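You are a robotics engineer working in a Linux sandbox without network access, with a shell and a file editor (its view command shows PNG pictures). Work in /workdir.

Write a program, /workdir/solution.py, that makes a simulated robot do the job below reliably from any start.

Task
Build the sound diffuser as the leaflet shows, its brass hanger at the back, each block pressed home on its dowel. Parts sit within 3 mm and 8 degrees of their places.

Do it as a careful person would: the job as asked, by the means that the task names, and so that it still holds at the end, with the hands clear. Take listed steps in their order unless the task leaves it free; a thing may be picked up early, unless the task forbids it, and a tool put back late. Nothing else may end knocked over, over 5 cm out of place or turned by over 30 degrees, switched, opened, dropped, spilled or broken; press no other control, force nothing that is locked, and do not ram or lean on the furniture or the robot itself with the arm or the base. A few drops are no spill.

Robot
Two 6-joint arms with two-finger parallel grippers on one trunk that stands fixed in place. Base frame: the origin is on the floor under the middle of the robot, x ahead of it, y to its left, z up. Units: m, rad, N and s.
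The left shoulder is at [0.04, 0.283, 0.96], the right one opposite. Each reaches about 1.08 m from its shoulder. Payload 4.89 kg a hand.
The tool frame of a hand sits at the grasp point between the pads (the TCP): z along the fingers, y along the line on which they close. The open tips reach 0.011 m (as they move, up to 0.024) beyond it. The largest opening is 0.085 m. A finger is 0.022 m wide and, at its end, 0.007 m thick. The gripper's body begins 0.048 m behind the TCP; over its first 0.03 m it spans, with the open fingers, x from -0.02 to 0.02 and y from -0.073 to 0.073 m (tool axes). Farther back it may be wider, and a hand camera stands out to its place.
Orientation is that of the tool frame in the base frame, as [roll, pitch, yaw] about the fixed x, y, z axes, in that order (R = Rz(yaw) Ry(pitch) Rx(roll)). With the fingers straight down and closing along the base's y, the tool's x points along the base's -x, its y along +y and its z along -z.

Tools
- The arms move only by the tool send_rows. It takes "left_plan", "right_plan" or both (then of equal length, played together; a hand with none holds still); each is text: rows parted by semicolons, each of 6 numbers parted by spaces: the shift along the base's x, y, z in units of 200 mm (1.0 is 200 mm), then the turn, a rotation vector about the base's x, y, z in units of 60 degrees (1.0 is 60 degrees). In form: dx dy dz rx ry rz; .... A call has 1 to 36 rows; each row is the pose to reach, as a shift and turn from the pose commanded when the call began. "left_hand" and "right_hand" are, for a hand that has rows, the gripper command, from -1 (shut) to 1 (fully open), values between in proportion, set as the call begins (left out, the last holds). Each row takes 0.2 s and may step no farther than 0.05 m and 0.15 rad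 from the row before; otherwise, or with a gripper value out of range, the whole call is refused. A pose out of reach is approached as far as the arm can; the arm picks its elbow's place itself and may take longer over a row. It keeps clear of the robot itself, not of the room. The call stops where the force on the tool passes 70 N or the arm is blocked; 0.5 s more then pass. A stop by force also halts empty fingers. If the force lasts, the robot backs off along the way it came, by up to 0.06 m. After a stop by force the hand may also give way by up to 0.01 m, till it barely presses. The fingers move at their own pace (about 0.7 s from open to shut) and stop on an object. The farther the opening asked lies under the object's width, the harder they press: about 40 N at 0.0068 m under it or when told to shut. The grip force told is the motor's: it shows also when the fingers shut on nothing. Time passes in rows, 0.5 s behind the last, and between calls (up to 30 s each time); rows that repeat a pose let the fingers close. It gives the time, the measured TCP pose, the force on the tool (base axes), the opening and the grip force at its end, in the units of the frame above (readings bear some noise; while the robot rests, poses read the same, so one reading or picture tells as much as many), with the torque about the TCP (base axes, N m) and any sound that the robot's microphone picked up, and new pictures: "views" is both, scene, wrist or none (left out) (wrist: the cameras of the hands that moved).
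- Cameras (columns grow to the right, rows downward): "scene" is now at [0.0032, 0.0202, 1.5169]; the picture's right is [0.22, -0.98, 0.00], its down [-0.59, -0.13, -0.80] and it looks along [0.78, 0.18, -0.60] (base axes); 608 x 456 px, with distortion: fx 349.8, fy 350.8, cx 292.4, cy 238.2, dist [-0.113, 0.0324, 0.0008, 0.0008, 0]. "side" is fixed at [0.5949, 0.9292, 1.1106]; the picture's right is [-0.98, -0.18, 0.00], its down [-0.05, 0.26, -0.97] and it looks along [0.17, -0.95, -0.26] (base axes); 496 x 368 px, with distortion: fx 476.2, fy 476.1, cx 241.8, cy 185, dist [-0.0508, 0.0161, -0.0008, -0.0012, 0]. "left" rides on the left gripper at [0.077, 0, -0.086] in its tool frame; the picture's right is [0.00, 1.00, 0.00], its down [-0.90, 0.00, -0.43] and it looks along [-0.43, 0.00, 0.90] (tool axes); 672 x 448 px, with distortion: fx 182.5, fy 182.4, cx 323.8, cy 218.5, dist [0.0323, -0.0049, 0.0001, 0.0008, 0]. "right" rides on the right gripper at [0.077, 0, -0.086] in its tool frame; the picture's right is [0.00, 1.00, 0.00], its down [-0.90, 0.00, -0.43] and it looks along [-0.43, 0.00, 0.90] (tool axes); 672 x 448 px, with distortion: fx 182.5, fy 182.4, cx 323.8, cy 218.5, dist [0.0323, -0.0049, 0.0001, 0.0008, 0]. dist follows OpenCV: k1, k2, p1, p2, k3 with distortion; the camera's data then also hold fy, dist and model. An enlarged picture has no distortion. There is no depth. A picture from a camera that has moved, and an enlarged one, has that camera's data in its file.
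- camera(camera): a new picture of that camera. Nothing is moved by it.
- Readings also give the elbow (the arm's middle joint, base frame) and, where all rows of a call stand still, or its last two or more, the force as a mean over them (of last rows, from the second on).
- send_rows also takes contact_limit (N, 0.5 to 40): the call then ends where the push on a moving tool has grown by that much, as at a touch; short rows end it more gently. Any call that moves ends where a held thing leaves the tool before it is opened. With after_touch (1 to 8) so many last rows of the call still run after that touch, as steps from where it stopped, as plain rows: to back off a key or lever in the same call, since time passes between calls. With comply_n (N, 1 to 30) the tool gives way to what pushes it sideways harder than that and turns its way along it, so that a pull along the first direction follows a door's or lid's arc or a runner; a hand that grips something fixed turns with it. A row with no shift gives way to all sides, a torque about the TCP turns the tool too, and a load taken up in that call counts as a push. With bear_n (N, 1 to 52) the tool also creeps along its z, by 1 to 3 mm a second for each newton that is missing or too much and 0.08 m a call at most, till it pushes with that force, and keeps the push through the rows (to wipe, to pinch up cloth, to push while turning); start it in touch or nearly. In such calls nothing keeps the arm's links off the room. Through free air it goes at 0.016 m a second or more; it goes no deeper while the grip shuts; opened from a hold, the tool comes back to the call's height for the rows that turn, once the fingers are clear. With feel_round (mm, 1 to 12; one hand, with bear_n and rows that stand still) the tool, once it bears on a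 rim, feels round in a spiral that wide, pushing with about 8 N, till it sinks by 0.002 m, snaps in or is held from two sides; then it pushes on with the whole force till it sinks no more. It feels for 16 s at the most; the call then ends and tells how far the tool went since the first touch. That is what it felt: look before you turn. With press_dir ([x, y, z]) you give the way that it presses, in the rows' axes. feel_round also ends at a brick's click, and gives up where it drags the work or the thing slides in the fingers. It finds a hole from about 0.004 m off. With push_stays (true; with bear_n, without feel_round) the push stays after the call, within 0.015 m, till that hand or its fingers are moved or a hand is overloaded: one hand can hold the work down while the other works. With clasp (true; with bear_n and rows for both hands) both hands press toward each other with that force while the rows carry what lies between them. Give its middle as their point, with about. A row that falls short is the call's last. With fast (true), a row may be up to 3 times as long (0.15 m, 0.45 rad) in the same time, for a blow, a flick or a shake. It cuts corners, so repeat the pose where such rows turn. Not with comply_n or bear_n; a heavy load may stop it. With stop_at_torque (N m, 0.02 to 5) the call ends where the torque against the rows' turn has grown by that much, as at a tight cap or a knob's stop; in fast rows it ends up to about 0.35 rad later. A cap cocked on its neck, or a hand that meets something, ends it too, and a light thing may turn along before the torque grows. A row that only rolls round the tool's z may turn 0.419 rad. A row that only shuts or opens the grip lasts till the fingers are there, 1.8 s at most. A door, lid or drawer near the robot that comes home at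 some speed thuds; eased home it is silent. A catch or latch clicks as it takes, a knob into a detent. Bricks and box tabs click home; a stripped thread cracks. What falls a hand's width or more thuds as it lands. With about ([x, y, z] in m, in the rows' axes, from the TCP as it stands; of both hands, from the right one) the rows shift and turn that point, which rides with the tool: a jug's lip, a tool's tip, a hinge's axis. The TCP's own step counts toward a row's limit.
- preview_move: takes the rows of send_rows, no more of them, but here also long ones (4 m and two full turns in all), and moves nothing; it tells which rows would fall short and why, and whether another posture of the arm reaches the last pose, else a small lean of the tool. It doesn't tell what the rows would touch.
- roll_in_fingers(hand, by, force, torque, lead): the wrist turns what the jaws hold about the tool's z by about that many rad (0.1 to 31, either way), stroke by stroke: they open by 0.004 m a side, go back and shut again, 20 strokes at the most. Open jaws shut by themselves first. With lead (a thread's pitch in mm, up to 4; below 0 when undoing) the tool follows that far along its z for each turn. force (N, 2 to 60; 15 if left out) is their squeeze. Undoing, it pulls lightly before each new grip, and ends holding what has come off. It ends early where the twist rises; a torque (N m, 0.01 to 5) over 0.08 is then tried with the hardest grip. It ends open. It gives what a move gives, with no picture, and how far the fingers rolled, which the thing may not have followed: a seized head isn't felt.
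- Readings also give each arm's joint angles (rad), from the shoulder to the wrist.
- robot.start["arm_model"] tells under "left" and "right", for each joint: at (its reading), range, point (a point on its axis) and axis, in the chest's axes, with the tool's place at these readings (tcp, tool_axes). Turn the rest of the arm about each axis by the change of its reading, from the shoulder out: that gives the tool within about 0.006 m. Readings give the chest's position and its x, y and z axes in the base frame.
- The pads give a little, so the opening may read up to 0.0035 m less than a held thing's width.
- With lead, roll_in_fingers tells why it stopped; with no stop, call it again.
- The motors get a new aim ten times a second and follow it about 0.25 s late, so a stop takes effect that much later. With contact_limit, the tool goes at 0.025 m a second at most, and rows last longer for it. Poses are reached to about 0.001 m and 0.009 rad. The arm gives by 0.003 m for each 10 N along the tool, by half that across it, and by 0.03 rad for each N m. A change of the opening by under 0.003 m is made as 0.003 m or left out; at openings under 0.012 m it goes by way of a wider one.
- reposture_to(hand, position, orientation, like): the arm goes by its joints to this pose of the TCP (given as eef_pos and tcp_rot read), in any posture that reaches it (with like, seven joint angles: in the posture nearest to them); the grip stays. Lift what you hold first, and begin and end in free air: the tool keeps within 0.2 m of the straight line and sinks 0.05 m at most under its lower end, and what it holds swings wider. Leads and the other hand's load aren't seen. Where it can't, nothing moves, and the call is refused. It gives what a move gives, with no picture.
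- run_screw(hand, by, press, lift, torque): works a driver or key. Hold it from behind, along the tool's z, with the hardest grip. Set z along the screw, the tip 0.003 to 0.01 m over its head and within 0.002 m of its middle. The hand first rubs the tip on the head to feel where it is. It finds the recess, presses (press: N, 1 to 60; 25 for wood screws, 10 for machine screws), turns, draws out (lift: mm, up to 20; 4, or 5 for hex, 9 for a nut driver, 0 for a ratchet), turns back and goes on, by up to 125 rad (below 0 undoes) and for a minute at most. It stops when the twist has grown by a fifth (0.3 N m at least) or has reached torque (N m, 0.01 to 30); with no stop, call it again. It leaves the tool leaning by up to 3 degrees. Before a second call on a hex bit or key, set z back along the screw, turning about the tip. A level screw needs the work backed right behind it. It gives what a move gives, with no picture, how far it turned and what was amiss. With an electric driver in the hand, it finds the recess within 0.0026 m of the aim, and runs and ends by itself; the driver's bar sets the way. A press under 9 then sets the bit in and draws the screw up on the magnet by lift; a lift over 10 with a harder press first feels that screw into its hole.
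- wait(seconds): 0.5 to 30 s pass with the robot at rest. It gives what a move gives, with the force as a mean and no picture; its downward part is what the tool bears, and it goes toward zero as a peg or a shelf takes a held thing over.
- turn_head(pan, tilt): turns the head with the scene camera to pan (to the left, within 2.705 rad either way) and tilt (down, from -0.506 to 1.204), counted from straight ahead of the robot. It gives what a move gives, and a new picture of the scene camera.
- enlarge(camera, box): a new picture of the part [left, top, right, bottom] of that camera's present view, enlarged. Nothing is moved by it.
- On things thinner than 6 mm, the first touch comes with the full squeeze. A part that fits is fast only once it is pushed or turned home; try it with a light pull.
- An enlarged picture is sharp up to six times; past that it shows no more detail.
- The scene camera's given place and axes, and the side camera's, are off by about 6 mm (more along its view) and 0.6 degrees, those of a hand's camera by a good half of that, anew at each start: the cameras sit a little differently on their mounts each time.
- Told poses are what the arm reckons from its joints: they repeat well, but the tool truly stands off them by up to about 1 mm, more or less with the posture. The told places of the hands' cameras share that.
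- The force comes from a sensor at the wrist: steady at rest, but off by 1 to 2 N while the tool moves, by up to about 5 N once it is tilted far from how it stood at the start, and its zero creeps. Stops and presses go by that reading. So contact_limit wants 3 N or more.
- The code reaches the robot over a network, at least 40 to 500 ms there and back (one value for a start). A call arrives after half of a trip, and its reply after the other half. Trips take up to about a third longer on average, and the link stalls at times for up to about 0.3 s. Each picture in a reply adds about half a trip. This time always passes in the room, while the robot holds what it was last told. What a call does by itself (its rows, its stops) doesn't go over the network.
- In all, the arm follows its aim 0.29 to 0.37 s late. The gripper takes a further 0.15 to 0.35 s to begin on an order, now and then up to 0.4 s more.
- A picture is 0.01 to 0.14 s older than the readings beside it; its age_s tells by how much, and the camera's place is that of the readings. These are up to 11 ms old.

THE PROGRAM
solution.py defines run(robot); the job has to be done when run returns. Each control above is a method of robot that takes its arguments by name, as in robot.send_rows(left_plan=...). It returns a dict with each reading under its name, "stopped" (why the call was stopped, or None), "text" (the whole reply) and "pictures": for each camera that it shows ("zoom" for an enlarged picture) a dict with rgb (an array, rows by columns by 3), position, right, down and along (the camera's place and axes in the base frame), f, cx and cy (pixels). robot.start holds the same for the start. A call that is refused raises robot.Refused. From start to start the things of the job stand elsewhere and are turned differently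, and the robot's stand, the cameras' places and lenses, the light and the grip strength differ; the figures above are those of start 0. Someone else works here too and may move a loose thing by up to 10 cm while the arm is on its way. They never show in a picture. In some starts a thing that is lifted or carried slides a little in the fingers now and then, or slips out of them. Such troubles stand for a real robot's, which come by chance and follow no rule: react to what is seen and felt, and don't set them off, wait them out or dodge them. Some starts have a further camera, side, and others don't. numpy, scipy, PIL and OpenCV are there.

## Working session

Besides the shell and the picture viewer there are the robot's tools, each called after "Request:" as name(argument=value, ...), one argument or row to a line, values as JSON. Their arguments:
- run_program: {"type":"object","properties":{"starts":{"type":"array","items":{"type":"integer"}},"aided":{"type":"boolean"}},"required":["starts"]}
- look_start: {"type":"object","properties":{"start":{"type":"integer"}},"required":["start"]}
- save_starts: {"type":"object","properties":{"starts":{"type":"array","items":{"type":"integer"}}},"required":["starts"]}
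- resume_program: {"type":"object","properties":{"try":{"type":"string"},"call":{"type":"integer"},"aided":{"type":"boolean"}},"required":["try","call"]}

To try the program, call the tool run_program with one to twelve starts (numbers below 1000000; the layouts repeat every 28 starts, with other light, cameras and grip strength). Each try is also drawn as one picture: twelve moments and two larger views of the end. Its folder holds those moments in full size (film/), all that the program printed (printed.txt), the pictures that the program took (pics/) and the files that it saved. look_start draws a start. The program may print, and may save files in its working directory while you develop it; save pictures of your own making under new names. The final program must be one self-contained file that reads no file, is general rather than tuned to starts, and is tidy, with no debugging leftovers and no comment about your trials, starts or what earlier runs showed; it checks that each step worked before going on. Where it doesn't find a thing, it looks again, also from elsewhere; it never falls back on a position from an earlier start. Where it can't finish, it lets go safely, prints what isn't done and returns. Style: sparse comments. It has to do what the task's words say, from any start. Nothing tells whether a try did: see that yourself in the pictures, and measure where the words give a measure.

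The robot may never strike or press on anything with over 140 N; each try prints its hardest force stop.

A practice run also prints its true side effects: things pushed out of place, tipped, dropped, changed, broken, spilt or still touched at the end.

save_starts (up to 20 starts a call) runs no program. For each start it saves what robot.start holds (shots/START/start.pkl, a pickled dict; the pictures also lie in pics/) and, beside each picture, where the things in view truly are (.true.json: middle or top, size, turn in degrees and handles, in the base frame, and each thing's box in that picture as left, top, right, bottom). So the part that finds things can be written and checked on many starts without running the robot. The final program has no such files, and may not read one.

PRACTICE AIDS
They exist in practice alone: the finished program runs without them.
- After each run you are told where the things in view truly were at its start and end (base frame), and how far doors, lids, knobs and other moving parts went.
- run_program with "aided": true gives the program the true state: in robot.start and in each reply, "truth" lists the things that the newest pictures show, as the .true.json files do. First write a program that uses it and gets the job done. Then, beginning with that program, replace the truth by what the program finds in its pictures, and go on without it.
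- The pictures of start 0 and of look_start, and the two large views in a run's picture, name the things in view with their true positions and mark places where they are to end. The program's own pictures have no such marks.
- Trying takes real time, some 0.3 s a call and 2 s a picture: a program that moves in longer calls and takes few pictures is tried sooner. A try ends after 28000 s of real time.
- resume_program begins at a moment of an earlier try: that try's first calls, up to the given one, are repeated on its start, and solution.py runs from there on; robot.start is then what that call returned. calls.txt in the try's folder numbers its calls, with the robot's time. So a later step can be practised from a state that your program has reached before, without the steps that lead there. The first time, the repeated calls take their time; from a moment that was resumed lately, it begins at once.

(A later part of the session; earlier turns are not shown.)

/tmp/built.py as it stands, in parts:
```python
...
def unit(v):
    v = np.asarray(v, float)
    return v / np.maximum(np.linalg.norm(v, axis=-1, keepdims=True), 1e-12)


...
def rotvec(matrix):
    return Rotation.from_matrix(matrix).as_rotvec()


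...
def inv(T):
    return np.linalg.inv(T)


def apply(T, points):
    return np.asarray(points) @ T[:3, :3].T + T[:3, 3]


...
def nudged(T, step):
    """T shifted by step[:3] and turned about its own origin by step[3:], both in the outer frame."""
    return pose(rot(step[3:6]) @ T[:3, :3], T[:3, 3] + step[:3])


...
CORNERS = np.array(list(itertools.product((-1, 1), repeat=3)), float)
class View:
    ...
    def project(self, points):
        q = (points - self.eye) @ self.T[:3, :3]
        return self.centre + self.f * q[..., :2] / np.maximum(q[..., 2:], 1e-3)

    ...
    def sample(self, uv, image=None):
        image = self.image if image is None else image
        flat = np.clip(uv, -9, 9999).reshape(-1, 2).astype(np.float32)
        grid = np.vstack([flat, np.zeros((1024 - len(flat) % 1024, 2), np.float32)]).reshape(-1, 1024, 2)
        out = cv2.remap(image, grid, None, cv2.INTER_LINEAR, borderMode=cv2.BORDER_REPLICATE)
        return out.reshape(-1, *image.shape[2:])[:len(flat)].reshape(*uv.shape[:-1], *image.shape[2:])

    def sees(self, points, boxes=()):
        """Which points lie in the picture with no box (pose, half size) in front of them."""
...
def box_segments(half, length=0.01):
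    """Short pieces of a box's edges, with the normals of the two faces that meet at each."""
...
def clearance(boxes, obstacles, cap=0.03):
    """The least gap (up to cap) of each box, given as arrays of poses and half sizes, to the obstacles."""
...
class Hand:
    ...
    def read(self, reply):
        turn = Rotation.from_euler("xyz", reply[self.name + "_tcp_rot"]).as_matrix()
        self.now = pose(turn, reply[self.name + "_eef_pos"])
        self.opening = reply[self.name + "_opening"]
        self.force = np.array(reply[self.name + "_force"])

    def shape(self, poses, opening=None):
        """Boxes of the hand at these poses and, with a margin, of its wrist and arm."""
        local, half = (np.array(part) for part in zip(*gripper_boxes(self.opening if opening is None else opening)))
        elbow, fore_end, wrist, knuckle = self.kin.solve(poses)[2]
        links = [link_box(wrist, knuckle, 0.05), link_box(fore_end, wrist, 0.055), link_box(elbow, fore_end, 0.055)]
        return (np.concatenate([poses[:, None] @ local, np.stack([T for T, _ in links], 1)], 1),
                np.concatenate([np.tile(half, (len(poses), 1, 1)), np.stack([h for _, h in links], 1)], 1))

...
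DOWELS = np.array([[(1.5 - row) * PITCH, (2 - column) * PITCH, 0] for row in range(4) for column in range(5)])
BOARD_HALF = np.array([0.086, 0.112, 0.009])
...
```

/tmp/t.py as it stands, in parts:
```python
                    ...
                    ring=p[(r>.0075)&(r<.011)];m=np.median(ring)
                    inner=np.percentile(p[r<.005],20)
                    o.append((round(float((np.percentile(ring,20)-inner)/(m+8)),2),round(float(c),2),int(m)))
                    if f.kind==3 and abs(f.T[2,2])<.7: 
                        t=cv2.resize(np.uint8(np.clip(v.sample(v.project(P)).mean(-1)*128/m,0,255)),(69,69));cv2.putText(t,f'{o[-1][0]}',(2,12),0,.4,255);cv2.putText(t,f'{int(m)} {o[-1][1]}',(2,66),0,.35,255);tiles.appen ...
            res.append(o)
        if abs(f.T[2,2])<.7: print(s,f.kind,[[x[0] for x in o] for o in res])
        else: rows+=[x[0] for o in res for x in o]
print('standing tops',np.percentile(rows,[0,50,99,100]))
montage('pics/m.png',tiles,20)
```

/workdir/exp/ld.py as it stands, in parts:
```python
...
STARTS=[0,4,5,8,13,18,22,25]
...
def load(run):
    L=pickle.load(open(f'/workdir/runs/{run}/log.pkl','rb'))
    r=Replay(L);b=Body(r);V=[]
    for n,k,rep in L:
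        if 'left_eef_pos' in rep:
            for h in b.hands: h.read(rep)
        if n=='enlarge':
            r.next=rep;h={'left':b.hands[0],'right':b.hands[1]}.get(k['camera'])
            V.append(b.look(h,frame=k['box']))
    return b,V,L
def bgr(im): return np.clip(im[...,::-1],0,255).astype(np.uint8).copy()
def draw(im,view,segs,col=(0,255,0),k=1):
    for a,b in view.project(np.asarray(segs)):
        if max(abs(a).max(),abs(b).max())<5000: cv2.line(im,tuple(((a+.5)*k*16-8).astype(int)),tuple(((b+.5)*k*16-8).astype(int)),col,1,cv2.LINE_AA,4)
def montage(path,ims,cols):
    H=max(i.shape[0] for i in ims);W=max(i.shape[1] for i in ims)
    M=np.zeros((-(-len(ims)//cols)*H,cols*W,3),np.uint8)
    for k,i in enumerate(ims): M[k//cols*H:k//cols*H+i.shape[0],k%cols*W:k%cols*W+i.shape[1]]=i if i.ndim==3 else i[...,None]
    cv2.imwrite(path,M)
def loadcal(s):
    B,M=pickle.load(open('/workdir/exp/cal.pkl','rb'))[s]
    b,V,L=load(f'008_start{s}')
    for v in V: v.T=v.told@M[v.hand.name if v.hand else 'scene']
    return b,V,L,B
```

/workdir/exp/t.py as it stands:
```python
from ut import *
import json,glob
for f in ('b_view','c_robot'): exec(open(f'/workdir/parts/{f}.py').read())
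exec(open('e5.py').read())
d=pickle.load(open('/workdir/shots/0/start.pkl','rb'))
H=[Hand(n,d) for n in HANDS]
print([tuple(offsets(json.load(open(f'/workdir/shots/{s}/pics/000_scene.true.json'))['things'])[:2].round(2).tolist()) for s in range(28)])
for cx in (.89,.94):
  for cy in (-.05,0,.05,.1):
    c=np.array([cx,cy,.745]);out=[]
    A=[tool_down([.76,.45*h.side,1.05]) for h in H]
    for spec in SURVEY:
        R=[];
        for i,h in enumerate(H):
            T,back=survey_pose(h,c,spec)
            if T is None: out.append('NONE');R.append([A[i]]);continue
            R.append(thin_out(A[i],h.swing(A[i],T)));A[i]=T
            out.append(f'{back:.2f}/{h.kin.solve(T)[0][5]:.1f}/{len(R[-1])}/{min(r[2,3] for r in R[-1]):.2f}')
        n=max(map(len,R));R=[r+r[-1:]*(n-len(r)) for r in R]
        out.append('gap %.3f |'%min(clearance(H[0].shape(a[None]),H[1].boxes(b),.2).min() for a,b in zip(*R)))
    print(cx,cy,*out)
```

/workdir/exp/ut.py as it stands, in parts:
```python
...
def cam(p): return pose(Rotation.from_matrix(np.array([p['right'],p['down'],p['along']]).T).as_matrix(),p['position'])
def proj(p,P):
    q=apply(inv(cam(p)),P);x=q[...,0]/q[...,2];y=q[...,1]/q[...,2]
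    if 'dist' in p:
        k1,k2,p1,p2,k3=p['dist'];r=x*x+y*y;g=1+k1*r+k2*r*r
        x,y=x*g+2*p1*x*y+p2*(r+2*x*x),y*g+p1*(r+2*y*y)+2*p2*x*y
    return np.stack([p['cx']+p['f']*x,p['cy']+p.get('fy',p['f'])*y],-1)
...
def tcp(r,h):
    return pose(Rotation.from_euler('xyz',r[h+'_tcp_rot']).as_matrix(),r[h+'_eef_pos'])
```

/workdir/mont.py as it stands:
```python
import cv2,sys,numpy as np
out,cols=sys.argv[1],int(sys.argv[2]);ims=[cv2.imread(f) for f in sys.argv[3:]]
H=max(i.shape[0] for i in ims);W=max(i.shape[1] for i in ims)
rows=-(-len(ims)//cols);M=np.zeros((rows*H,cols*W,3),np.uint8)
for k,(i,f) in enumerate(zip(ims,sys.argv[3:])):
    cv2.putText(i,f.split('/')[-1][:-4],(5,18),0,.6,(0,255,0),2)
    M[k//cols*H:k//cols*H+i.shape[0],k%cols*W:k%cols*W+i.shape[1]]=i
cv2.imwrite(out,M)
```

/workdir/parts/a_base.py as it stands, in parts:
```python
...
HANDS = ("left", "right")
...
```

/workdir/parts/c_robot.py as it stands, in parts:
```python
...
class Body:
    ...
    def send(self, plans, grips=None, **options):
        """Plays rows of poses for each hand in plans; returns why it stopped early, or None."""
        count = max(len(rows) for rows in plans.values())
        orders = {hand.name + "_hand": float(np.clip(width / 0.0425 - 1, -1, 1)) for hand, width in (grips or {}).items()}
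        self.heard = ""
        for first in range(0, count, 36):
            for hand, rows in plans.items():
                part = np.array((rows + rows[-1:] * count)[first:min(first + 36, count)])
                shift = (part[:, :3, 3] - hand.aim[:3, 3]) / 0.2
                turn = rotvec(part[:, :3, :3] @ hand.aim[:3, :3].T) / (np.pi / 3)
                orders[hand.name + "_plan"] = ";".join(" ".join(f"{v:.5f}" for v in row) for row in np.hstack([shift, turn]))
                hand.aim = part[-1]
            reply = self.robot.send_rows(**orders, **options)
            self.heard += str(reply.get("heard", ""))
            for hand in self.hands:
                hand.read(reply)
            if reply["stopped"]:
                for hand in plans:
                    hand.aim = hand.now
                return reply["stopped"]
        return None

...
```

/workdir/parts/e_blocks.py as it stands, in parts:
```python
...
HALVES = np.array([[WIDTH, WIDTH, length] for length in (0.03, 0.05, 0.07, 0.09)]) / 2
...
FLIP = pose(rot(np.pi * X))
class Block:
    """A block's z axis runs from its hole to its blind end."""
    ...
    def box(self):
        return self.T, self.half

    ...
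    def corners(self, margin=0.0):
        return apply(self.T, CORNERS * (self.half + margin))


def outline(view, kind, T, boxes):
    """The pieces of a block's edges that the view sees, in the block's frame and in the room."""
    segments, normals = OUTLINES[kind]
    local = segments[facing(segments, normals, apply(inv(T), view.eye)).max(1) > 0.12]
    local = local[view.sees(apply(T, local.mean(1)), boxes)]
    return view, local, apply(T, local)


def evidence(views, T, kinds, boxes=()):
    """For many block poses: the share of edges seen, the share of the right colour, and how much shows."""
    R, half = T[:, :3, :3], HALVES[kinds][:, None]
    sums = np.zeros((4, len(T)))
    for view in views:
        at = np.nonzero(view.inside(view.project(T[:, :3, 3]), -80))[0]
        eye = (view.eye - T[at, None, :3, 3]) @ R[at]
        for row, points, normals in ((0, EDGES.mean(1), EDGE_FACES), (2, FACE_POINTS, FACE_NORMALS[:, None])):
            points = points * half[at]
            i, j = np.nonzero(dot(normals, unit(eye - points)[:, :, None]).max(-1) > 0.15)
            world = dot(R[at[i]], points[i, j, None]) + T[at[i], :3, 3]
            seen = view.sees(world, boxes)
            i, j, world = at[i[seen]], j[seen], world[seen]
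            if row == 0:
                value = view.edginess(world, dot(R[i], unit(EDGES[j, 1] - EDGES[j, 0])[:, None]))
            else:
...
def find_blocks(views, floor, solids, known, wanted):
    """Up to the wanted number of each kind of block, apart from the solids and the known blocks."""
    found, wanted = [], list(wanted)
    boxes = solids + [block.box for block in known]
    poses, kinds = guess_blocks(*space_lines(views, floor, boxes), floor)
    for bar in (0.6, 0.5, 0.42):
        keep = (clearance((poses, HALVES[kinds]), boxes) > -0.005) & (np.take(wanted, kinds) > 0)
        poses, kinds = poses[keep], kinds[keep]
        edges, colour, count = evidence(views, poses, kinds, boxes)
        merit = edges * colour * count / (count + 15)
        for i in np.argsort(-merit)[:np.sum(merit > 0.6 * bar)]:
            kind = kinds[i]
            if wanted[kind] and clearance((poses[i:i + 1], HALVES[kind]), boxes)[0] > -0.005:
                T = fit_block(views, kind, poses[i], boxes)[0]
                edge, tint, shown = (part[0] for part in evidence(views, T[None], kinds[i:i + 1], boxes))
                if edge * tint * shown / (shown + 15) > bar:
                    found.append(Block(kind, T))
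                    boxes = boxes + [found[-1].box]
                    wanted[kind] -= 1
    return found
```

View /workdir/pics/m.png

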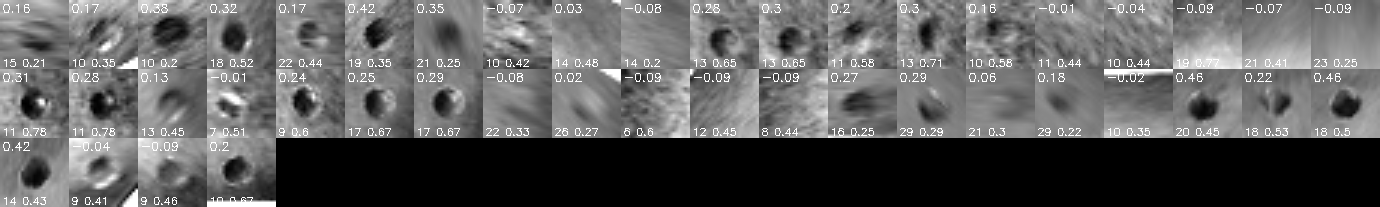

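```bash
cd /workdir; python - <<'E'
s=open('/tmp/t.py').read()
s=s.replace("""                    inner=np.percentile(p[r<.005],20)
                    o.append((round(float((np.percentile(ring,20)-inner)/(m+8)),2),round(float(c),2),int(m)))
""","""                    A=np.concatenate([g*100,np.ones((23,23,1))],-1);rg=(r>.007)&(r<.011)
                    d=p-A@np.linalg.lstsq(A[rg],p[rg],rcond=None)[0]
                    o.append((f"{np.sqrt(np.mean(d[r<.005]**2))/(m+3)*100:.0f}/{np.std(d[rg])/(m+3)*100:.0f}@{c*10:.0f}",round(float(c),2),int(m)))
""").replace("print('standing tops',np.percentile(rows,[0,50,99,100]))","print(sorted(rows,key=lambda x:-int(x.split('/')[0]))[:12])").replace("print(s,f.kind,[[x[0] for x in o] for o in res])","print(s,f.kind,' | '.join(' '.join(x[0] for x in o) for o in res))")
open('/tmp/t.py','w').write(s)
E
python /tmp/t.py
```

```text
0 1 21/13@5 | 2/2@5 2/1@5
0 2 16/7@7 13/4@5 8/3@2 | 
0 1 4/2@4 3/1@6 | 25/2@3 33/3@4
0 2 4/1@4 | 
0 3 24/7@2 29/8@4 52/9@2 | 
0 1 43/2@5 | 4/2@6
4 2 3/2@7 | 
4 1 4/4@2 3/4@6 | 42/2@3
4 2  | 22/7@3
4 3 41/6@5 25/5@4 49/5@3 | 
4 3 37/5@3 | 
4 3 25/9@4 | 
4 3  | 
5 1 4/2@4 3/2@8 | 33/4@2
5 2 50/1@8 23/1@3 | 
5 2  | 36/3@7 22/2@4 15/3@4
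5 1 4/2@7 | 52/2@3
5 1 1/3@4 | 27/2@5 29/2@5 18/4@2
5 1 42/6@4 40/4@3 | 2/2@7
5 3 7/4@5 3/4@2 | 
8 1  | 25/13@5 31/11@2
8 2 7/4@2 7/3@3 | 
8 1 49/3@5 | 3/2@6 4/3@7
8 2  | 27/5@7 13/4@3 22/13@6
8 3  | 33/8@6 38/9@6 31/7@6 40/6@7 26/7@6
13 1 35/5@4 25/14@3 | 2/2@6 3/2@3
13 2 2/2@2 | 29/5@5
13 2 3/2@3 | 40/4@7 33/4@2
13 2  | 6/3@3 4/2@3
13 3  | 6/6@4 6/6@4
13 1 4/2@3 | 27/2@3
13 2  | 29/9@4 13/10@3
13 1 36/9@3 | 13/9@4
13 2  | 2/2@3 7/5@4
13 3 5/9@8 3/6@4 4/4@3 | 
13 3 46/7@8 47/6@8 26/3@4 30/7@5 39/5@6 | 
18 2 11/14@4 | 25/2@5 29/2@5
18 2 2/1@2 | 50/2@7
18 1 21/3@2 22/3@2 44/3@8 | 1/2@2 3/2@3
18 2  | 11/2@3 13/2@4
18 3  | 38/7@7 39/6@7 12/5@3 18/4@3
18 3 5/6@6 3/5@4 4/7@4 | 
18 3 36/6@3 | 
18 1 5/2@4 5/2@2 | 38/2@7
22 2 55/2@8 39/2@5 27/2@3 | 
22 2 41/8@3 | 2/2@6 3/2@6
22 2 41/3@6 24/2@4 | 
22 1 43/2@7 | 2/1@3 1/2@3 1/1@3
22 1 6/2@4 | 19/4@5 9/2@3
22 3 27/3@3 7/5@3 20/3@2 | 
22 1 3/2@3 | 
22 3 11/19@3 | 
25 1 28/3@3 35/3@3 24/4@2 | 2/2@6
25 3  | 49/6@4 28/4@5 52/5@5 54/5@4
25 1 4/2@2 4/4@6 | 45/1@7
25 1 25/3@2 39/3@2 | 2/1@6
25 2 41/2@2 | 3/7@4
25 3 32/8@4 20/6@5 41/37@7 | 
['6/3@8', '6/2@8', '6/2@10', '5/2@7', '5/2@9', '5/3@10', '5/2@7', '5/2@8', '5/2@9', '5/2@10', '5/2@7', '5/2@9']
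```

```bash
cd /workdir; python - <<'E'
s=open('parts/e_blocks.py').read()
s=s.replace('''        return apply(self.T, CORNERS * (self.half + margin))
''','''        return apply(self.T, CORNERS * (self.half + margin))

    def seek_hole(self, views, boxes):
        """Weighs what the views show of the two end faces, and turns the frame to suit."""
        for view in views:
            self.certainty += hole_vote(view, self.T, self.half, boxes) - hole_vote(view, self.T @ FLIP, self.half, boxes)
        if self.certainty < 0:
            self.T, self.certainty = self.T @ FLIP, -self.certainty


def hole_vote(view, T, half, boxes):
    """Above zero where the view shows a hole in the face at -z, below zero where it shows none."""
    grid = np.stack(np.meshgrid(*[np.linspace(-0.011, 0.011, 23)] * 2, [-half[2]]), -1)[:, :, 0]
    radius, points = np.linalg.norm(grid[..., :2], axis=-1), apply(T, grid)
    square = -T[:3, 2] @ unit(view.eye - points[11, 11])
    sharp = square * view.f / np.linalg.norm(view.eye - points[11, 11])
    if square < 0.22 or sharp < 300 or not view.sees(points[radius < 0.011][::5], boxes).all():
        return 0.0
    patch = cv2.GaussianBlur(view.sample(view.project(points)).mean(-1), (0, 0), 1)
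    ring = (radius > 0.007) & (radius < 0.011)
    rest = patch - grid @ np.linalg.lstsq(grid[ring], patch[ring], rcond=None)[0]
    middle, around = (np.sqrt(np.mean(rest[part] ** 2)) / (patch[ring].mean() + 3) for part in (radius < 0.005, ring))
    if middle > 0.105:
        return float(np.clip(middle / around - 2.8, 0, 2))
    return -float(np.clip((0.085 - middle) / 0.025, 0, 2) * np.clip(square / 0.4, 0, 1) ** 2)
''')
s=s.replace('''            if wanted[kind] and clearance((poses[i:i + 1], HALVES[kind]), boxes)[0] > -0.005:''','''            if wanted[kind] and abs(clearance((poses[i:i + 1], HALVES[kind]), boxes)[0]) < 0.005:''')
s=s.replace("                    wanted[kind] -= 1\n","""                    wanted[kind] -= 1
    for block in found:
        block.seek_hole(views, [box for box in boxes if box[0] is not block.T])
""")
open('parts/e_blocks.py','w').write(s)
E
cat > parts/f_bench.py <<'E'


TRAY, TABLE = -0.018, -0.027


def chroma(colours):
    """Redness, yellowness and lightness on a logarithmic scale."""
    r, g, b = np.moveaxis(np.log(colours + 8), -1, 0)
    return np.stack([r - g, g - b, g], -1)


def read_plan(view):
    """The kind of block on each dowel, from the leaflet's view from above; None where it isn't legible."""
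    tone = chroma(cv2.GaussianBlur(view.image, (0, 0), 0.8))
    for dark in (4.9, 4.6, 4.3):
        ink = np.uint8((np.abs(tone[..., :2]).max(-1) > 0.22) | (tone[..., 2] < dark))
        count, labels, stats, _ = cv2.connectedComponentsWithStats(cv2.morphologyEx(ink, cv2.MORPH_OPEN, np.ones((4, 4))))
        for label in np.nonzero(stats[1:, cv2.CC_STAT_AREA] > 1500)[0] + 1:
            rim = max(cv2.findContours(np.uint8(labels == label), cv2.RETR_EXTERNAL, cv2.CHAIN_APPROX_NONE)[0], key=len)
            hull = cv2.approxPolyDP(cv2.convexHull(rim), 2, True)[:, 0].astype(np.float32)
            if not 4 <= len(hull) <= 14:
                continue
            quad = max((np.array(q) for q in itertools.combinations(hull, 4)), key=cv2.contourArea)
            for turn in range(4):
                plan = read_grid(view, tone, ink, np.roll(quad, turn, axis=0))
                if plan is not None:
                    return plan
    return None


def read_grid(view, tone, ink, quad):
    """Reads the drawing with these corners (clockwise from the back left) if it shows hanger and blocks."""
    H = cv2.getPerspectiveTransform(np.float32(BOARD_HALF[:2] * [[1, 1], [1, -1], [-1, -1], [-1, 1]]), quad)

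    def at(points, image):
        return view.sample(cv2.perspectiveTransform(np.float32(points).reshape(-1, 1, 2), H).reshape(np.shape(points)), image)

    if list(at([[0.096, 0.013], [0.096, -0.013], [-0.096, 0.013], [-0.096, -0.013]], ink) > 0) != [1, 1, 0, 0]:
        return None
    cells = at(DOWELS[:, None, :2] + 0.008 * CORNERS[::2, :2], tone)
    red, yellow, light = cells.mean(1).T
    likeness = np.stack([red - yellow / 2, light + yellow, -red, -light], 1)
    likeness = (likeness - likeness.mean(0)) / (likeness.std(0) + 1e-6)
    plan = linear_sum_assignment(np.repeat(likeness, 5, axis=1), maximize=True)[1] // 5
    means = np.array([cells[plan == kind].mean((0, 1)) for kind in range(4)])
    distances = np.linalg.norm(cells[:, :, None] - means, axis=-1)
    apart = np.sort(np.linalg.norm(means[:, None] - means, axis=-1))[:, 1].min()
    return plan if apart > 0.3 and np.all(distances.argmin(-1) == plan[:, None]) else None


def hanger_at_back(views, board):
    """Whether the back edge of the board shows more brass than the front edge."""
    lead = 0.0
    for view in views:
        points = apply(board, [[[x, y, 0.002] for y in (-0.013, -0.009, 0.009, 0.013)] for x in (0.095, -0.095)])
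        if view.sees(points).all():
            lead += np.subtract(*chroma(view.sample(view.project(points)))[..., 1].mean(1))
    return lead > 0


def table_tones(views, board, points, boxes):
    """The median tone of points given in the board's frame, over the views that see them."""
    points = apply(board, points)
    tones = np.ma.array([chroma(view.sample(view.project(points))) for view in views])
    tones[~np.array([view.sees(points, boxes) for view in views])] = np.ma.masked
    return np.ma.median(tones, axis=0).filled(np.nan)


def jig_boxes(board):
    cleats = [box([0.046 * sx, 0.072 * sy, TRAY], [0.098 * sx, 0.124 * sy, -0.007], board) for sx, sy in CORNERS[::2, :2]]
    return [box(-BOARD_HALF * [1, 1, 2], BOARD_HALF * [1, 1, 0], board), *cleats,
            box([-2, -2, TABLE - 0.3], [2, 2, TABLE], board)]


def measure_bench(views, board, boxes):
    """The grey tray's extent in the board's frame, and boxes round the leaflet and round other clutter."""
    xs, ys = np.arange(-0.3, 0.3, 0.003), np.arange(-0.6, 0.6, 0.003)
    grid = np.stack(np.broadcast_arrays(xs[:, None], ys, TRAY), -1)
    tone = table_tones(views, board, grid, boxes)
    grey, wood = np.abs(tone[..., :2]).max(-1) < 0.25, tone[..., 1] > 0.28
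    grey &= tone[..., 2] < np.nanmedian(tone[wood, 2]) - 0.1
    extent = []
    for axis, steps, across in ((0, xs, np.abs(ys) < 0.25), (1, ys, np.abs(xs + 0.04) < 0.1)):
        lead = np.compress(across, grey * 1.0 - wood, axis=1 - axis).sum(1 - axis)
        lead[np.abs(steps) < BOARD_HALF[axis]] = 0
        extent.append(steps[[np.argmin(np.cumsum(lead) + 1e9 * (steps > -BOARD_HALF[axis])),
                             np.argmax(np.cumsum(lead * (np.cumsum(lead * (steps > 0) < 0) < 8)) - 1e9 * (steps < BOARD_HALF[axis]))]])
    low, high = np.array(extent).T + [[-0.003], [0.006]]

    grid[..., 2] = TABLE
    tone = table_tones(views, board, grid, boxes)
    beside = np.any((grid[..., :2] < low - 0.015) | (grid[..., :2] > high + 0.015), axis=-1)
    strange = np.linalg.norm(tone[..., :2] - np.nanmedian(tone[beside & wood], axis=0)[:2], axis=-1) > 0.28
    strange = cv2.morphologyEx(np.uint8(strange & beside), cv2.MORPH_OPEN, np.ones((5, 5))) > 0
    behind = strange[:, np.abs(ys) < 0.15].mean(1) * (xs > 0) > 0.3
    back = xs[behind].min(initial=high[0] + 0.1) - 0.005
    clutter = []
    for side, edge in ((-1, low[1]), (1, high[1])):
        spots = grid[strange & (side * ys > side * edge) & (xs[:, None] > low[0]) & (xs[:, None] < back)]
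        if len(spots):
            clutter.append(box([spots[:, 0].min(), side * (side * spots[:, 1]).min(), TABLE], [1, side, TABLE + 0.07], board))
    return low, high, box([back, -1, TABLE], [1, 1, TABLE + 0.32], board), clutter
E
cat > exp/bench.py <<'E'
import sys;sys.path.insert(0,'/workdir/exp')
from ld import *
det=pickle.load(open('exp/det.pkl','rb'))
ims=[];out={}
for s in STARTS:
    b,V,L,B=loadcal(s);views=V[2:];t=time.process_time()
    F=[Block(*d) for d in det[s]]
    for f in F: f.seek_hole(views,jig_boxes(B)+[g.box for g in F if g is not f])
    pl=[read_plan(v) for v in V[:2]]
    print(s,[None if p is None else ''.join('RNTD'[k] for k in p) for p in pl],hanger_at_back(V[2:],B),round(time.process_time()-t,1),'unsure',[(f.kind,round(f.certainty,1),round(f.T[2,2],1)) for f in F if f.certainty<2 or f.T[2,2]<-.7])
    low,high,wall,cl=measure_bench([V[0]]+V[2:5],B,[(f.T,f.half+.003) for f in F]+jig_boxes(B)[:5])
    print('   ',low,high,[np.round(np.r_[(inv(B)@T)[:3,3]-h,(inv(B)@T)[:3,3]+h],3)[[0,1,4]] for T,h in [wall]+cl],round(time.process_time()-t,1))
    out[s]=dict(B=B,blocks=[(f.kind,f.T,f.certainty) for f in F],low=low,high=high,wall=wall,clutter=cl)
    if s==0:
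        for v in (V[3],V[5],V[11]):
            im=bgr(v.image)
            for T,h in jig_boxes(B)[:5]+[box([*low,TABLE],[*high,TRAY],B)]: draw(im,v,apply(T,box_segments(h,.02)[0]))
            ims.append(im)
pickle.dump(out,open('exp/world.pkl','wb'))
montage('pics/m.png',ims,3)
E
python exp/bench.py
```

```text
0 ['DNTDRRTNRTTRDNDNDRTN', 'DNTDRRTNRTTRDNDNDRTN'] True 0.3 unsure [(np.int64(2), 0.8, np.float64(-0.0)), (np.int64(2), 1.7, np.float64(-0.0)), (np.int64(3), 0.8, np.float64(0.0))]
    [-0.18  -0.345] [0.102 0.348] [array([ 0.154, -1.   ,  1.   ]), array([-0.177, -1.   , -0.522]), array([0.015, 0.408, 1.   ])] 0.8
4 ['DNTDRRTNRTTRDNDNDRTN', 'DNTDRRTNRTTRDNDNDRTN'] True 0.3 unsure [(np.int64(2), 0.2, np.float64(-0.0)), (np.int64(3), 0.0, np.float64(0.0)), (np.int64(3), 0.0, np.float64(-0.0)), (np.int64(3), 0.0, np.float64(-0.0))]
    [-0.18  -0.345] [0.099 0.348] [array([ 0.154, -1.   ,  1.   ]), array([-0.177, -1.   , -0.522]), array([0.015, 0.408, 1.   ])] 0.7
5 ['DNTDRRTNRTTRDNDNDRTN', 'DNTDRRTNRTTRDNDNDRTN'] True 0.2 unsure [(np.int64(3), 0.7, np.float64(0.0))]
    [-0.18  -0.348] [0.102 0.348] [array([ 0.154, -1.   ,  1.   ]), array([-0.096, -1.   , -0.522]), array([0.018, 0.405, 1.   ])] 0.6
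8 ['DNTDRRTNRTTRDNDNDRTN', 'DNTDRRTNRTTRDNDNDRTN'] True 0.2 unsure [(np.int64(1), 0.0, np.float64(0.0)), (np.int64(2), 0.3, np.float64(-0.0))]
    [-0.18  -0.345] [0.099 0.345] [array([ 0.16, -1.  ,  1.  ]), array([-0.177, -1.   , -0.522]), array([0.015, 0.411, 1.   ])] 0.6
13 ['DNTDRRTNRTTRDNDNDRTN', 'DNTDRRTNRTTRDNDNDRTN'] True 0.2 unsure [(np.int64(2), 1.6, np.float64(-0.0)), (np.int64(2), 0.5, np.float64(0.0)), (np.int64(1), 1.4, np.float64(-0.0)), (np.int64(2), 0.4, np.float64(-0.0))]
    [-0.186 -0.348] [0.102 0.348] [array([ 0.157, -1.   ,  1.   ]), array([-0.183, -1.   , -0.522]), array([0.015, 0.405, 1.   ])] 0.6
18 ['DNTDRRTNRTTRDNDNDRTN', 'DNTDRRTNRTTRDNDNDRTN'] True 0.2 unsure []
    [-0.183 -0.348] [0.102 0.348] [array([ 0.16, -1.  ,  1.  ]), array([-0.024, -1.   , -0.522]), array([0.015, 0.408, 1.   ])] 0.5
22 ['DNTDRRTNRTTRDNDNDRTN', 'DNTDRRTNRTTRDNDNDRTN'] True 0.2 unsure [(np.int64(3), 1.7, np.float64(-0.0)), (np.int64(1), 1.4, np.float64(0.0)), (np.int64(3), 0.0, np.float64(0.0))]
    [-0.18  -0.348] [0.102 0.348] [array([ 0.16, -1.  ,  1.  ]), array([-0.135, -1.   , -0.522]), array([0.015, 0.408, 1.   ])] 0.6
25 ['DNTDRRTNRTTRDNDNDRTN', 'DNTDRRTNRTTRDNDNDRTN'] True 0.2 unsure [(np.int64(2), 1.7, np.float64(0.0))]
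    [-0.18  -0.345] [0.099 0.345] [array([ 0.154, -1.   ,  1.   ]), array([-0.177, -1.   , -0.522]), array([0.018, 0.411, 1.   ])] 0.6
```

View /workdir/pics/m.png

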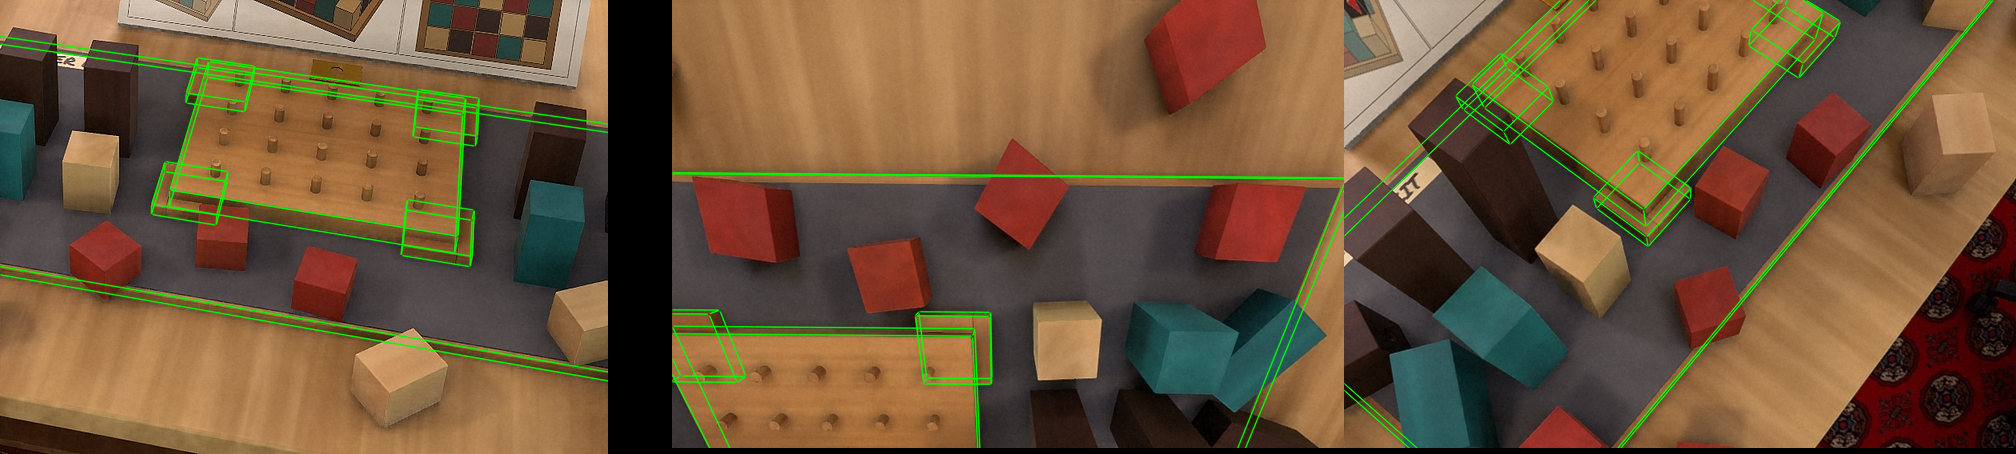

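```bash
cd /workdir; python - <<'E'
s=open('parts/f_bench.py').read()
a=s.index("    grey, wood = ");b=s.index("    grid[..., 2] = TABLE")
s=s[:a]+'''    grey, wood = np.abs(tone[..., :2]).max(-1) < 0.25, tone[..., 1] > 0.28
    extent = []
    for axis, steps, across in ((0, xs, np.abs(ys) < 0.25), (1, ys, np.abs(xs + 0.04) < 0.1)):
        lead = np.compress(across, grey * 1.0 - wood, axis=1 - axis).sum(1 - axis)
        ends = steps[(lead < 0) & (np.abs(steps) > BOARD_HALF[axis] + 0.015)]
        extent.append([ends[ends < 0].max(initial=steps[0]) - 0.002, ends[ends > 0].min(initial=steps[-1]) + 0.002])
    low, high = np.array(extent).T

'''+s[b:]
open('parts/f_bench.py','w').write(s)
E
python exp/bench.py | grep -v DNT | cut -c1-60; ls runs/008_start13/film; python mont.py pics/m.png 3 shots/13/pics/000_scene.png shots/13/pics/000_right.png shots/13/pics/000_side.png runs/008_start13/film/*0[258]*.png
```

```text
    [-0.179 -0.347] [0.104 0.347] [array([ 0.154, -1.   ,  1
    [-0.179 -0.344] [0.104 0.347] [array([ 0.154, -1.   ,  1
    [-0.179 -0.347] [0.104 0.347] [array([ 0.154, -1.   ,  1
    [-0.179 -0.344] [0.104 0.344] [array([ 0.16, -1.  ,  1. 
    [-0.185 -0.347] [0.104 0.347] [array([ 0.157, -1.   ,  1
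    [-0.182 -0.347] [0.104 0.371] [array([ 0.16, -1.  ,  1. 
    [-0.179 -0.347] [0.104 0.347] [array([ 0.16, -1.  ,  1. 
    [-0.179 -0.344] [0.104 0.347] [array([ 0.154, -1.   ,  1
00_0s.png
01_0s.png
02_6s.png
03_6s.png
04_6s.png
05_11s.png
06_11s.png
07_20s.png
08_20s.png
09_20s.png
10_20s.png
11_20s.png
```

View /workdir/pics/m.png

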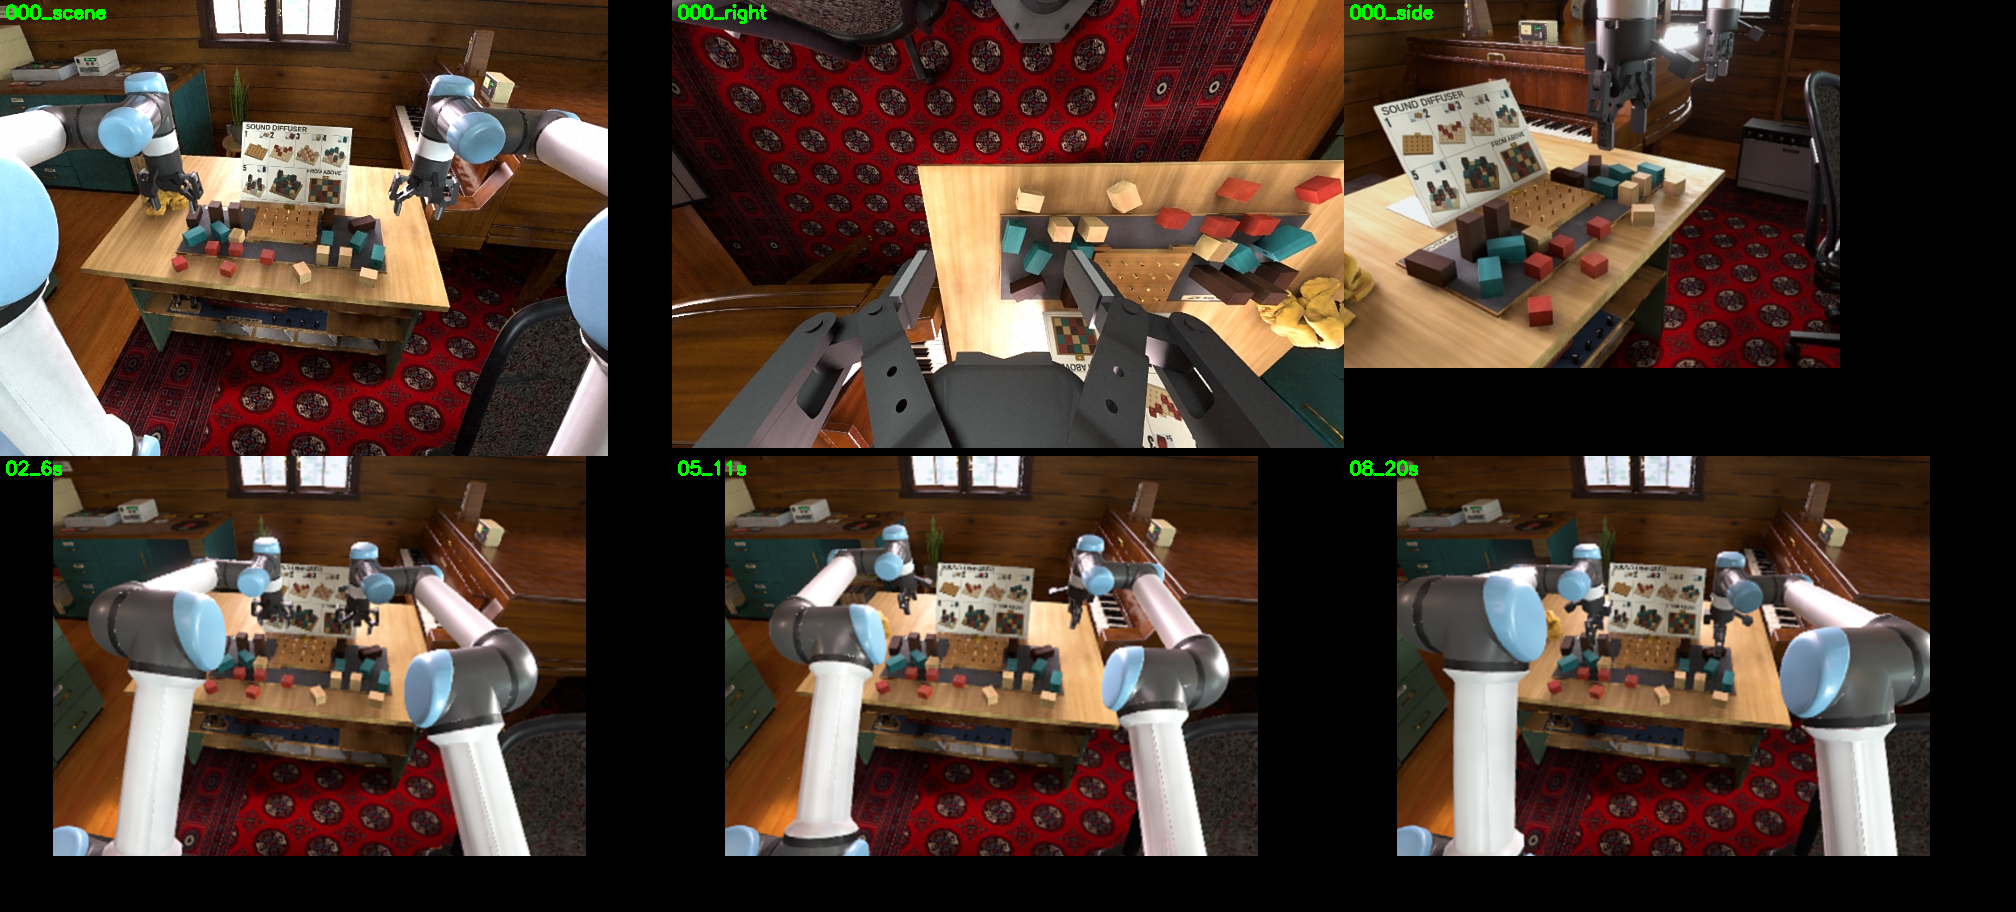

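```bash
cd /workdir; cat > /tmp/t.py <<'E'
import sys;sys.path.insert(0,'/workdir/exp')
from ut import *
S=pickle.load(open('shots/13/start.pkl','rb'))['pictures']
def uray(p,uv):
    K=np.array([[p['f'],0,p['cx']],[0,p['fy'],p['cy']],[0,0,1]])
    x=cv2.undistortPoints(np.array([[uv]],float),K,np.array(p['dist']))[0,0]
    return cam(p)[:3,:3]@unit([*x,1])
for uv in [(565,295),(535,303),(505,322),(485,365),(465,430)]:
    d=uray(S['scene'],uv);o=np.array(S['scene']['position'])
    print(uv,[(np.round(o+d*(z-o[2])/d[2],2).tolist(),np.round(proj(S['side'],o+d*(z-o[2])/d[2])).tolist()) for z in (1.05,1.0,.95,.9,.85)])
E
python /tmp/t.py
```

```text
(565, 295) [([0.43, -0.43, 1.05], [485.0, 71.0]), ([0.48, -0.48, 1.0], [464.0, 85.0]), ([0.52, -0.53, 0.95], [447.0, 98.0]), ([0.57, -0.58, 0.9], [431.0, 109.0]), ([0.62, -0.62, 0.85], [417.0, 119.0])]
(535, 303) [([0.4, -0.37, 1.05], [493.0, 75.0]), ([0.45, -0.41, 1.0], [472.0, 90.0]), ([0.49, -0.45, 0.95], [453.0, 104.0]), ([0.54, -0.49, 0.9], [437.0, 116.0]), ([0.58, -0.53, 0.85], [422.0, 127.0])]
(505, 322) [([0.36, -0.3, 1.05], [512.0, 81.0]), ([0.4, -0.33, 1.0], [491.0, 98.0]), ([0.43, -0.36, 0.95], [471.0, 113.0]), ([0.47, -0.4, 0.9], [454.0, 126.0]), ([0.51, -0.43, 0.85], [438.0, 138.0])]
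(485, 365) [([0.27, -0.24, 1.05], [555.0, 89.0]), ([0.3, -0.27, 1.0], [533.0, 108.0]), ([0.33, -0.3, 0.95], [513.0, 125.0]), ([0.36, -0.32, 0.9], [495.0, 140.0]), ([0.39, -0.35, 0.85], [479.0, 153.0])]
(465, 430) [([0.18, -0.19, 1.05], [615.0, 100.0]), ([0.2, -0.21, 1.0], [593.0, 121.0]), ([0.22, -0.23, 0.95], [574.0, 140.0]), ([0.24, -0.26, 0.9], [556.0, 157.0]), ([0.25, -0.28, 0.85], [540.0, 173.0])]
```

```bash
cd /workdir; cat > /tmp/t.py <<'E'
import sys;sys.path.insert(0,'/workdir/exp')
from ut import *
for run in ('008_start13','008_start8','006_start0'):
    L=pickle.load(open(f'runs/{run}/log.pkl','rb'))
    aim={h:tcp(L[0][2],h) for h in HANDS};t=0
    for n,k,r in L[1:]:
        if n!='send_rows': continue
        h='left' if 'left_plan' in k else 'right'
        rows=np.array([[float(v) for v in row.split()] for row in k[h+'_plan'].split(';')])
        aim[h]=nudged(aim[h],rows[-1]*np.repeat([.2,np.pi/3],3));M=tcp(r,h)
        last=(rows[-1]-(rows[-2] if len(rows)>1 else 0))*np.repeat([200,1047],3)
        print(run[-3:],len(rows),'dt',round(r['clock']-t,1),'last',np.round(last).astype(int),'err',np.round((M[:3,3]-aim[h][:3,3])*1e3,1),np.round(rotvec(M[:3,:3]@aim[h][:3,:3].T)*1e3).astype(int),r[h+'_force'],r['stopped'],r.get('heard',''),{a:b for a,b in k.items() if 'plan' not in a});t=r['clock']
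        if r['stopped']: aim[h]=M
E
python /tmp/t.py | cut -c1-200 | head -48
```

```text
t13 7 dt 2.1 last [0 0 0 0 0 0] err [ 0.  -0.3  0.4] [1 2 1] [-0.6, -0.2, 0.3] None  {}
t13 11 dt 3.5 last [0 0 0 0 0 0] err [0.2 0.4 0. ] [4 0 4] [-0.1, -0.3, 0.7] None  {}
t13 6 dt 2.1 last [ 0 12  1 -1  5  0] err [-0.5  0.7 -0.3] [-4 -5 -1] [0.3, -0.1, -0.2] None  {}
t13 12 dt 3.3 last [  4  -7  -1 -20  -4 130] err [ 0.   0.6 -0.4] [-4 -2  4] [0.0, 0.4, 0.7] None  {}
t13 8 dt 2.6 last [-5 -2  0 -8  0  7] err [0.2 0.2 0.1] [-1 -2  4] [-0.6, -0.5, 1.9] None  {}
t13 29 dt 6.7 last [0 0 0 0 0 0] err [ 0.2  0.1 -0.1] [-2  2  2] [0.0, -0.4, 0.1] None  {}
rt8 6 dt 2.0 last [0 0 0 0 0 0] err [-0.3  0.   0.3] [0 0 1] [-0.5, -0.7, 0.4] None  {}
rt8 11 dt 6.2 last [0 0 0 0 0 0] err [-0.3  0.9 -0.3] [-2  6  1] [0.1, -0.1, 1.2] None  {}
rt8 6 dt 3.5 last [ 0 12  1 -1  5  0] err [-0.3  0.5  0.6] [-4  2  0] [-0.2, -0.1, 0.8] None  {}
rt8 12 dt 4.6 last [  4  -7  -1 -20  -4 130] err [-0.  -0.   0.1] [2 3 4] [-0.2, 0.2, 0.7] None  {}
rt8 8 dt 3.9 last [-5 -2  0 -8  0  7] err [-0.3 -0.1  0.2] [ 0  0 -2] [0.7, -0.6, 3.0] None  {}
rt8 29 dt 8.0 last [0 0 0 0 0 0] err [-0.4  0.6  0.2] [ 0 -2  2] [-0.8, 0.4, 0.4] None  {}
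rt0 5 dt 1.8 last [ 27 -26  13   0   0   0] err [ 0.2  0.1 -0.3] [4 2 2] [0.1, -0.7, 0.6] None  {}
rt0 18 dt 4.4 last [   2   -1   -7   55   21 -119] err [0.  0.  0.1] [0 5 0] [-0.7, 0.8, 0.5] None  {'left_hand': 0.3176470588235294}
rt0 7 dt 2.3 last [   2   -1   -7   68  -17 -110] err [-0.2  0.3 -0.4] [ 0 -4  0] [-1.1, 0.6, 0.7] None  {'left_hand': 0.3176470588235294}
rt0 4 dt 1.6 last [  0   0 -20   0   0   0] err [0.5 0.1 0.2] [-3 -3 -1] [-0.9, 0.6, 0.8] None  {}
rt0 1 dt 1.4 last [0 0 0 0 0 0] err [-0.3 -0.1  0.2] [-3 -3 -1] [-0.6, 0.7, 0.9] None  {'left_hand': -1.0}
rt0 4 dt 1.6 last [ 0  0 17  0  0  0] err [-0.3  0.   0.2] [-3 -1 -1] [-0.5, 0.4, 0.3] None  {}
rt0 3 dt 1.4 last [ 32   6 -11   0   0  47] err [-0.5  0.4  0.1] [ 3  0 -1] [-0.5, 0.2, 0.1] None  {}
rt0 1 dt 1.0 last [0 1 0 0 0 0] err [-0.4 -0.2 -0.3] [ 3 -2 -1] [-0.8, 0.6, 0.1] None  {}
rt0 4 dt 1.6 last [ 0  0 -3  0  0  0] err [-0.4 -0.5  2. ] [ 0 -5 -2] [-1.1, -0.3, 3.6] None  {}
rt0 2 dt 1.2 last [ 0  0 -2  0  0  0] err [-0.1 -0.4  0.7] [ 0 -2 -2] [-1.7, -1.7, 1.4] None  {}
rt0 2 dt 1.2 last [0 0 8 0 0 0] err [-0.2  0.2 -0.1] [ 3 -2 -1] [-0.7, 0.8, 0.0] None  {}
rt0 1 dt 1.0 last [0 1 0 0 0 0] err [-0.5  0.   0.1] [ 1 -2 -2] [-0.6, 0.5, 0.0] None  {}
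rt0 4 dt 1.6 last [ 0  0 -3  0  0  0] err [-0.4 -0.9  2.3] [-1 -5 -2] [-1.3, -0.3, 4.1] None  {}
rt0 2 dt 1.2 last [ 0  0 -2  0  0  0] err [-0.6 -1.3  0.8] [-3 -4 -3] [0.3, -2.9, 1.6] None  {}
rt0 2 dt 1.2 last [0 0 8 0 0 0] err [-0.3 -0.3 -0.5] [ 3 -2 -2] [-0.8, 0.7, 0.4] None  {}
rt0 1 dt 1.1 last [0 1 0 0 0 0] err [-0.5 -0.1 -0.4] [ 1 -2 -3] [-0.7, 0.5, 0.3] None  {}
rt0 4 dt 1.6 last [ 0  0 -3  0  0  0] err [-0.3 -1.2  2.8] [-1 -7 -1] [-0.8, -0.9, 4.1] None  {}
rt0 2 dt 1.2 last [ 0  0 -2  0  0  0] err [-0.2 -2.1  6.8] [ -5 -12  -3] [-0.4, -3.0, 11.9] None  {}
rt0 2 dt 1.2 last [0 0 8 0 0 0] err [ 0.2  0.2 -0.2] [ 3 -2 -2] [-0.8, 0.7, 0.5] None  {}
rt0 1 dt 1.0 last [0 1 0 0 0 0] err [-0.3 -0.1  0.1] [ 1 -2 -3] [-0.9, 0.7, 0.4] None  {}
rt0 4 dt 1.6 last [ 0  0 -3  0  0  0] err [-0.5  0.2  4.1] [ 1 -7 -1] [-2.3, 1.1, 7.2] None  {}
rt0 2 dt 1.2 last [ 0  0 -2  0  0  0] err [-0.7  0.2  9. ] [ -1 -14  -1] [-3.9, 2.3, 15.3] None  {}
rt0 2 dt 1.1 last [0 0 8 0 0 0] err [-0.4 -0.1 -0.1] [ 3 -2 -1] [-0.6, 0.7, 0.3] None  {}
rt0 1 dt 1.0 last [ 2 -4  0  0  0  0] err [-0.1  0.3  0.3] [ 3 -2 -1] [-0.8, 0.7, 0.1] None  {}
rt0 4 dt 1.7 last [ 0  0 -3  0  0  0] err [-0.7  0.3  3. ] [ 1 -3 -1] [-2.4, 1.0, 5.0] None  {}
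rt0 2 dt 1.2 last [ 0  0 -2  0  0  0] err [-1.2  0.2  7.5] [ 1 -7 -1] [-5.3, 1.6, 12.5] None  {}
rt0 2 dt 1.2 last [0 0 8 0 0 0] err [ 0.   0.5 -0.5] [ 1 -2 -2] [-0.4, 0.7, 0.1] None  {}
rt0 1 dt 1.0 last [1 0 0 0 0 0] err [ 0.  -0.2 -0.3] [ 3 -2 -1] [-0.7, 0.2, 0.1] None  {}
rt0 4 dt 1.6 last [ 0  0 -3  0  0  0] err [-0.2 -0.3  3.9] [ 1 -5 -1] [-1.3, 1.3, 7.2] None  {}
rt0 2 dt 1.2 last [ 0  0 -2  0  0  0] err [-0.3 -0.3  8.9] [  1 -12   1] [-3.0, 2.3, 15.5] None  {}
rt0 2 dt 1.2 last [0 0 8 0 0 0] err [ 0.  -0.1  0. ] [ 1 -2 -3] [-0.5, 0.7, 0.6] None  {}
rt0 1 dt 1.0 last [-5  0  0  0  0  0] err [-0.3 -0.1 -0.1] [ 3 -2 -2] [-0.6, 0.6, 0.5] None  {}
rt0 4 dt 1.6 last [ 0  0 -3  0  0  0] err [ 0.4 -0.4  2.6] [ 1 -9 -1] [0.7, 0.7, 4.3] None  {}
rt0 2 dt 1.3 last [ 0  0 -2  0  0  0] err [0.8 0.3 0.9] [ 1 -7 -1] [2.2, 0.9, 2.0] None  {}
rt0 2 dt 1.2 last [0 0 8 0 0 0] err [-0.4 -0.2  0.2] [ 3 -2 -1] [-0.7, 0.6, 0.2] None  {}
rt0 1 dt 1.0 last [-1  0  0  0  0  0] err [-0.2 -0.1  0.5] [ 3 -2 -1] [-1.0, 0.8, 0.5] None  {}
```

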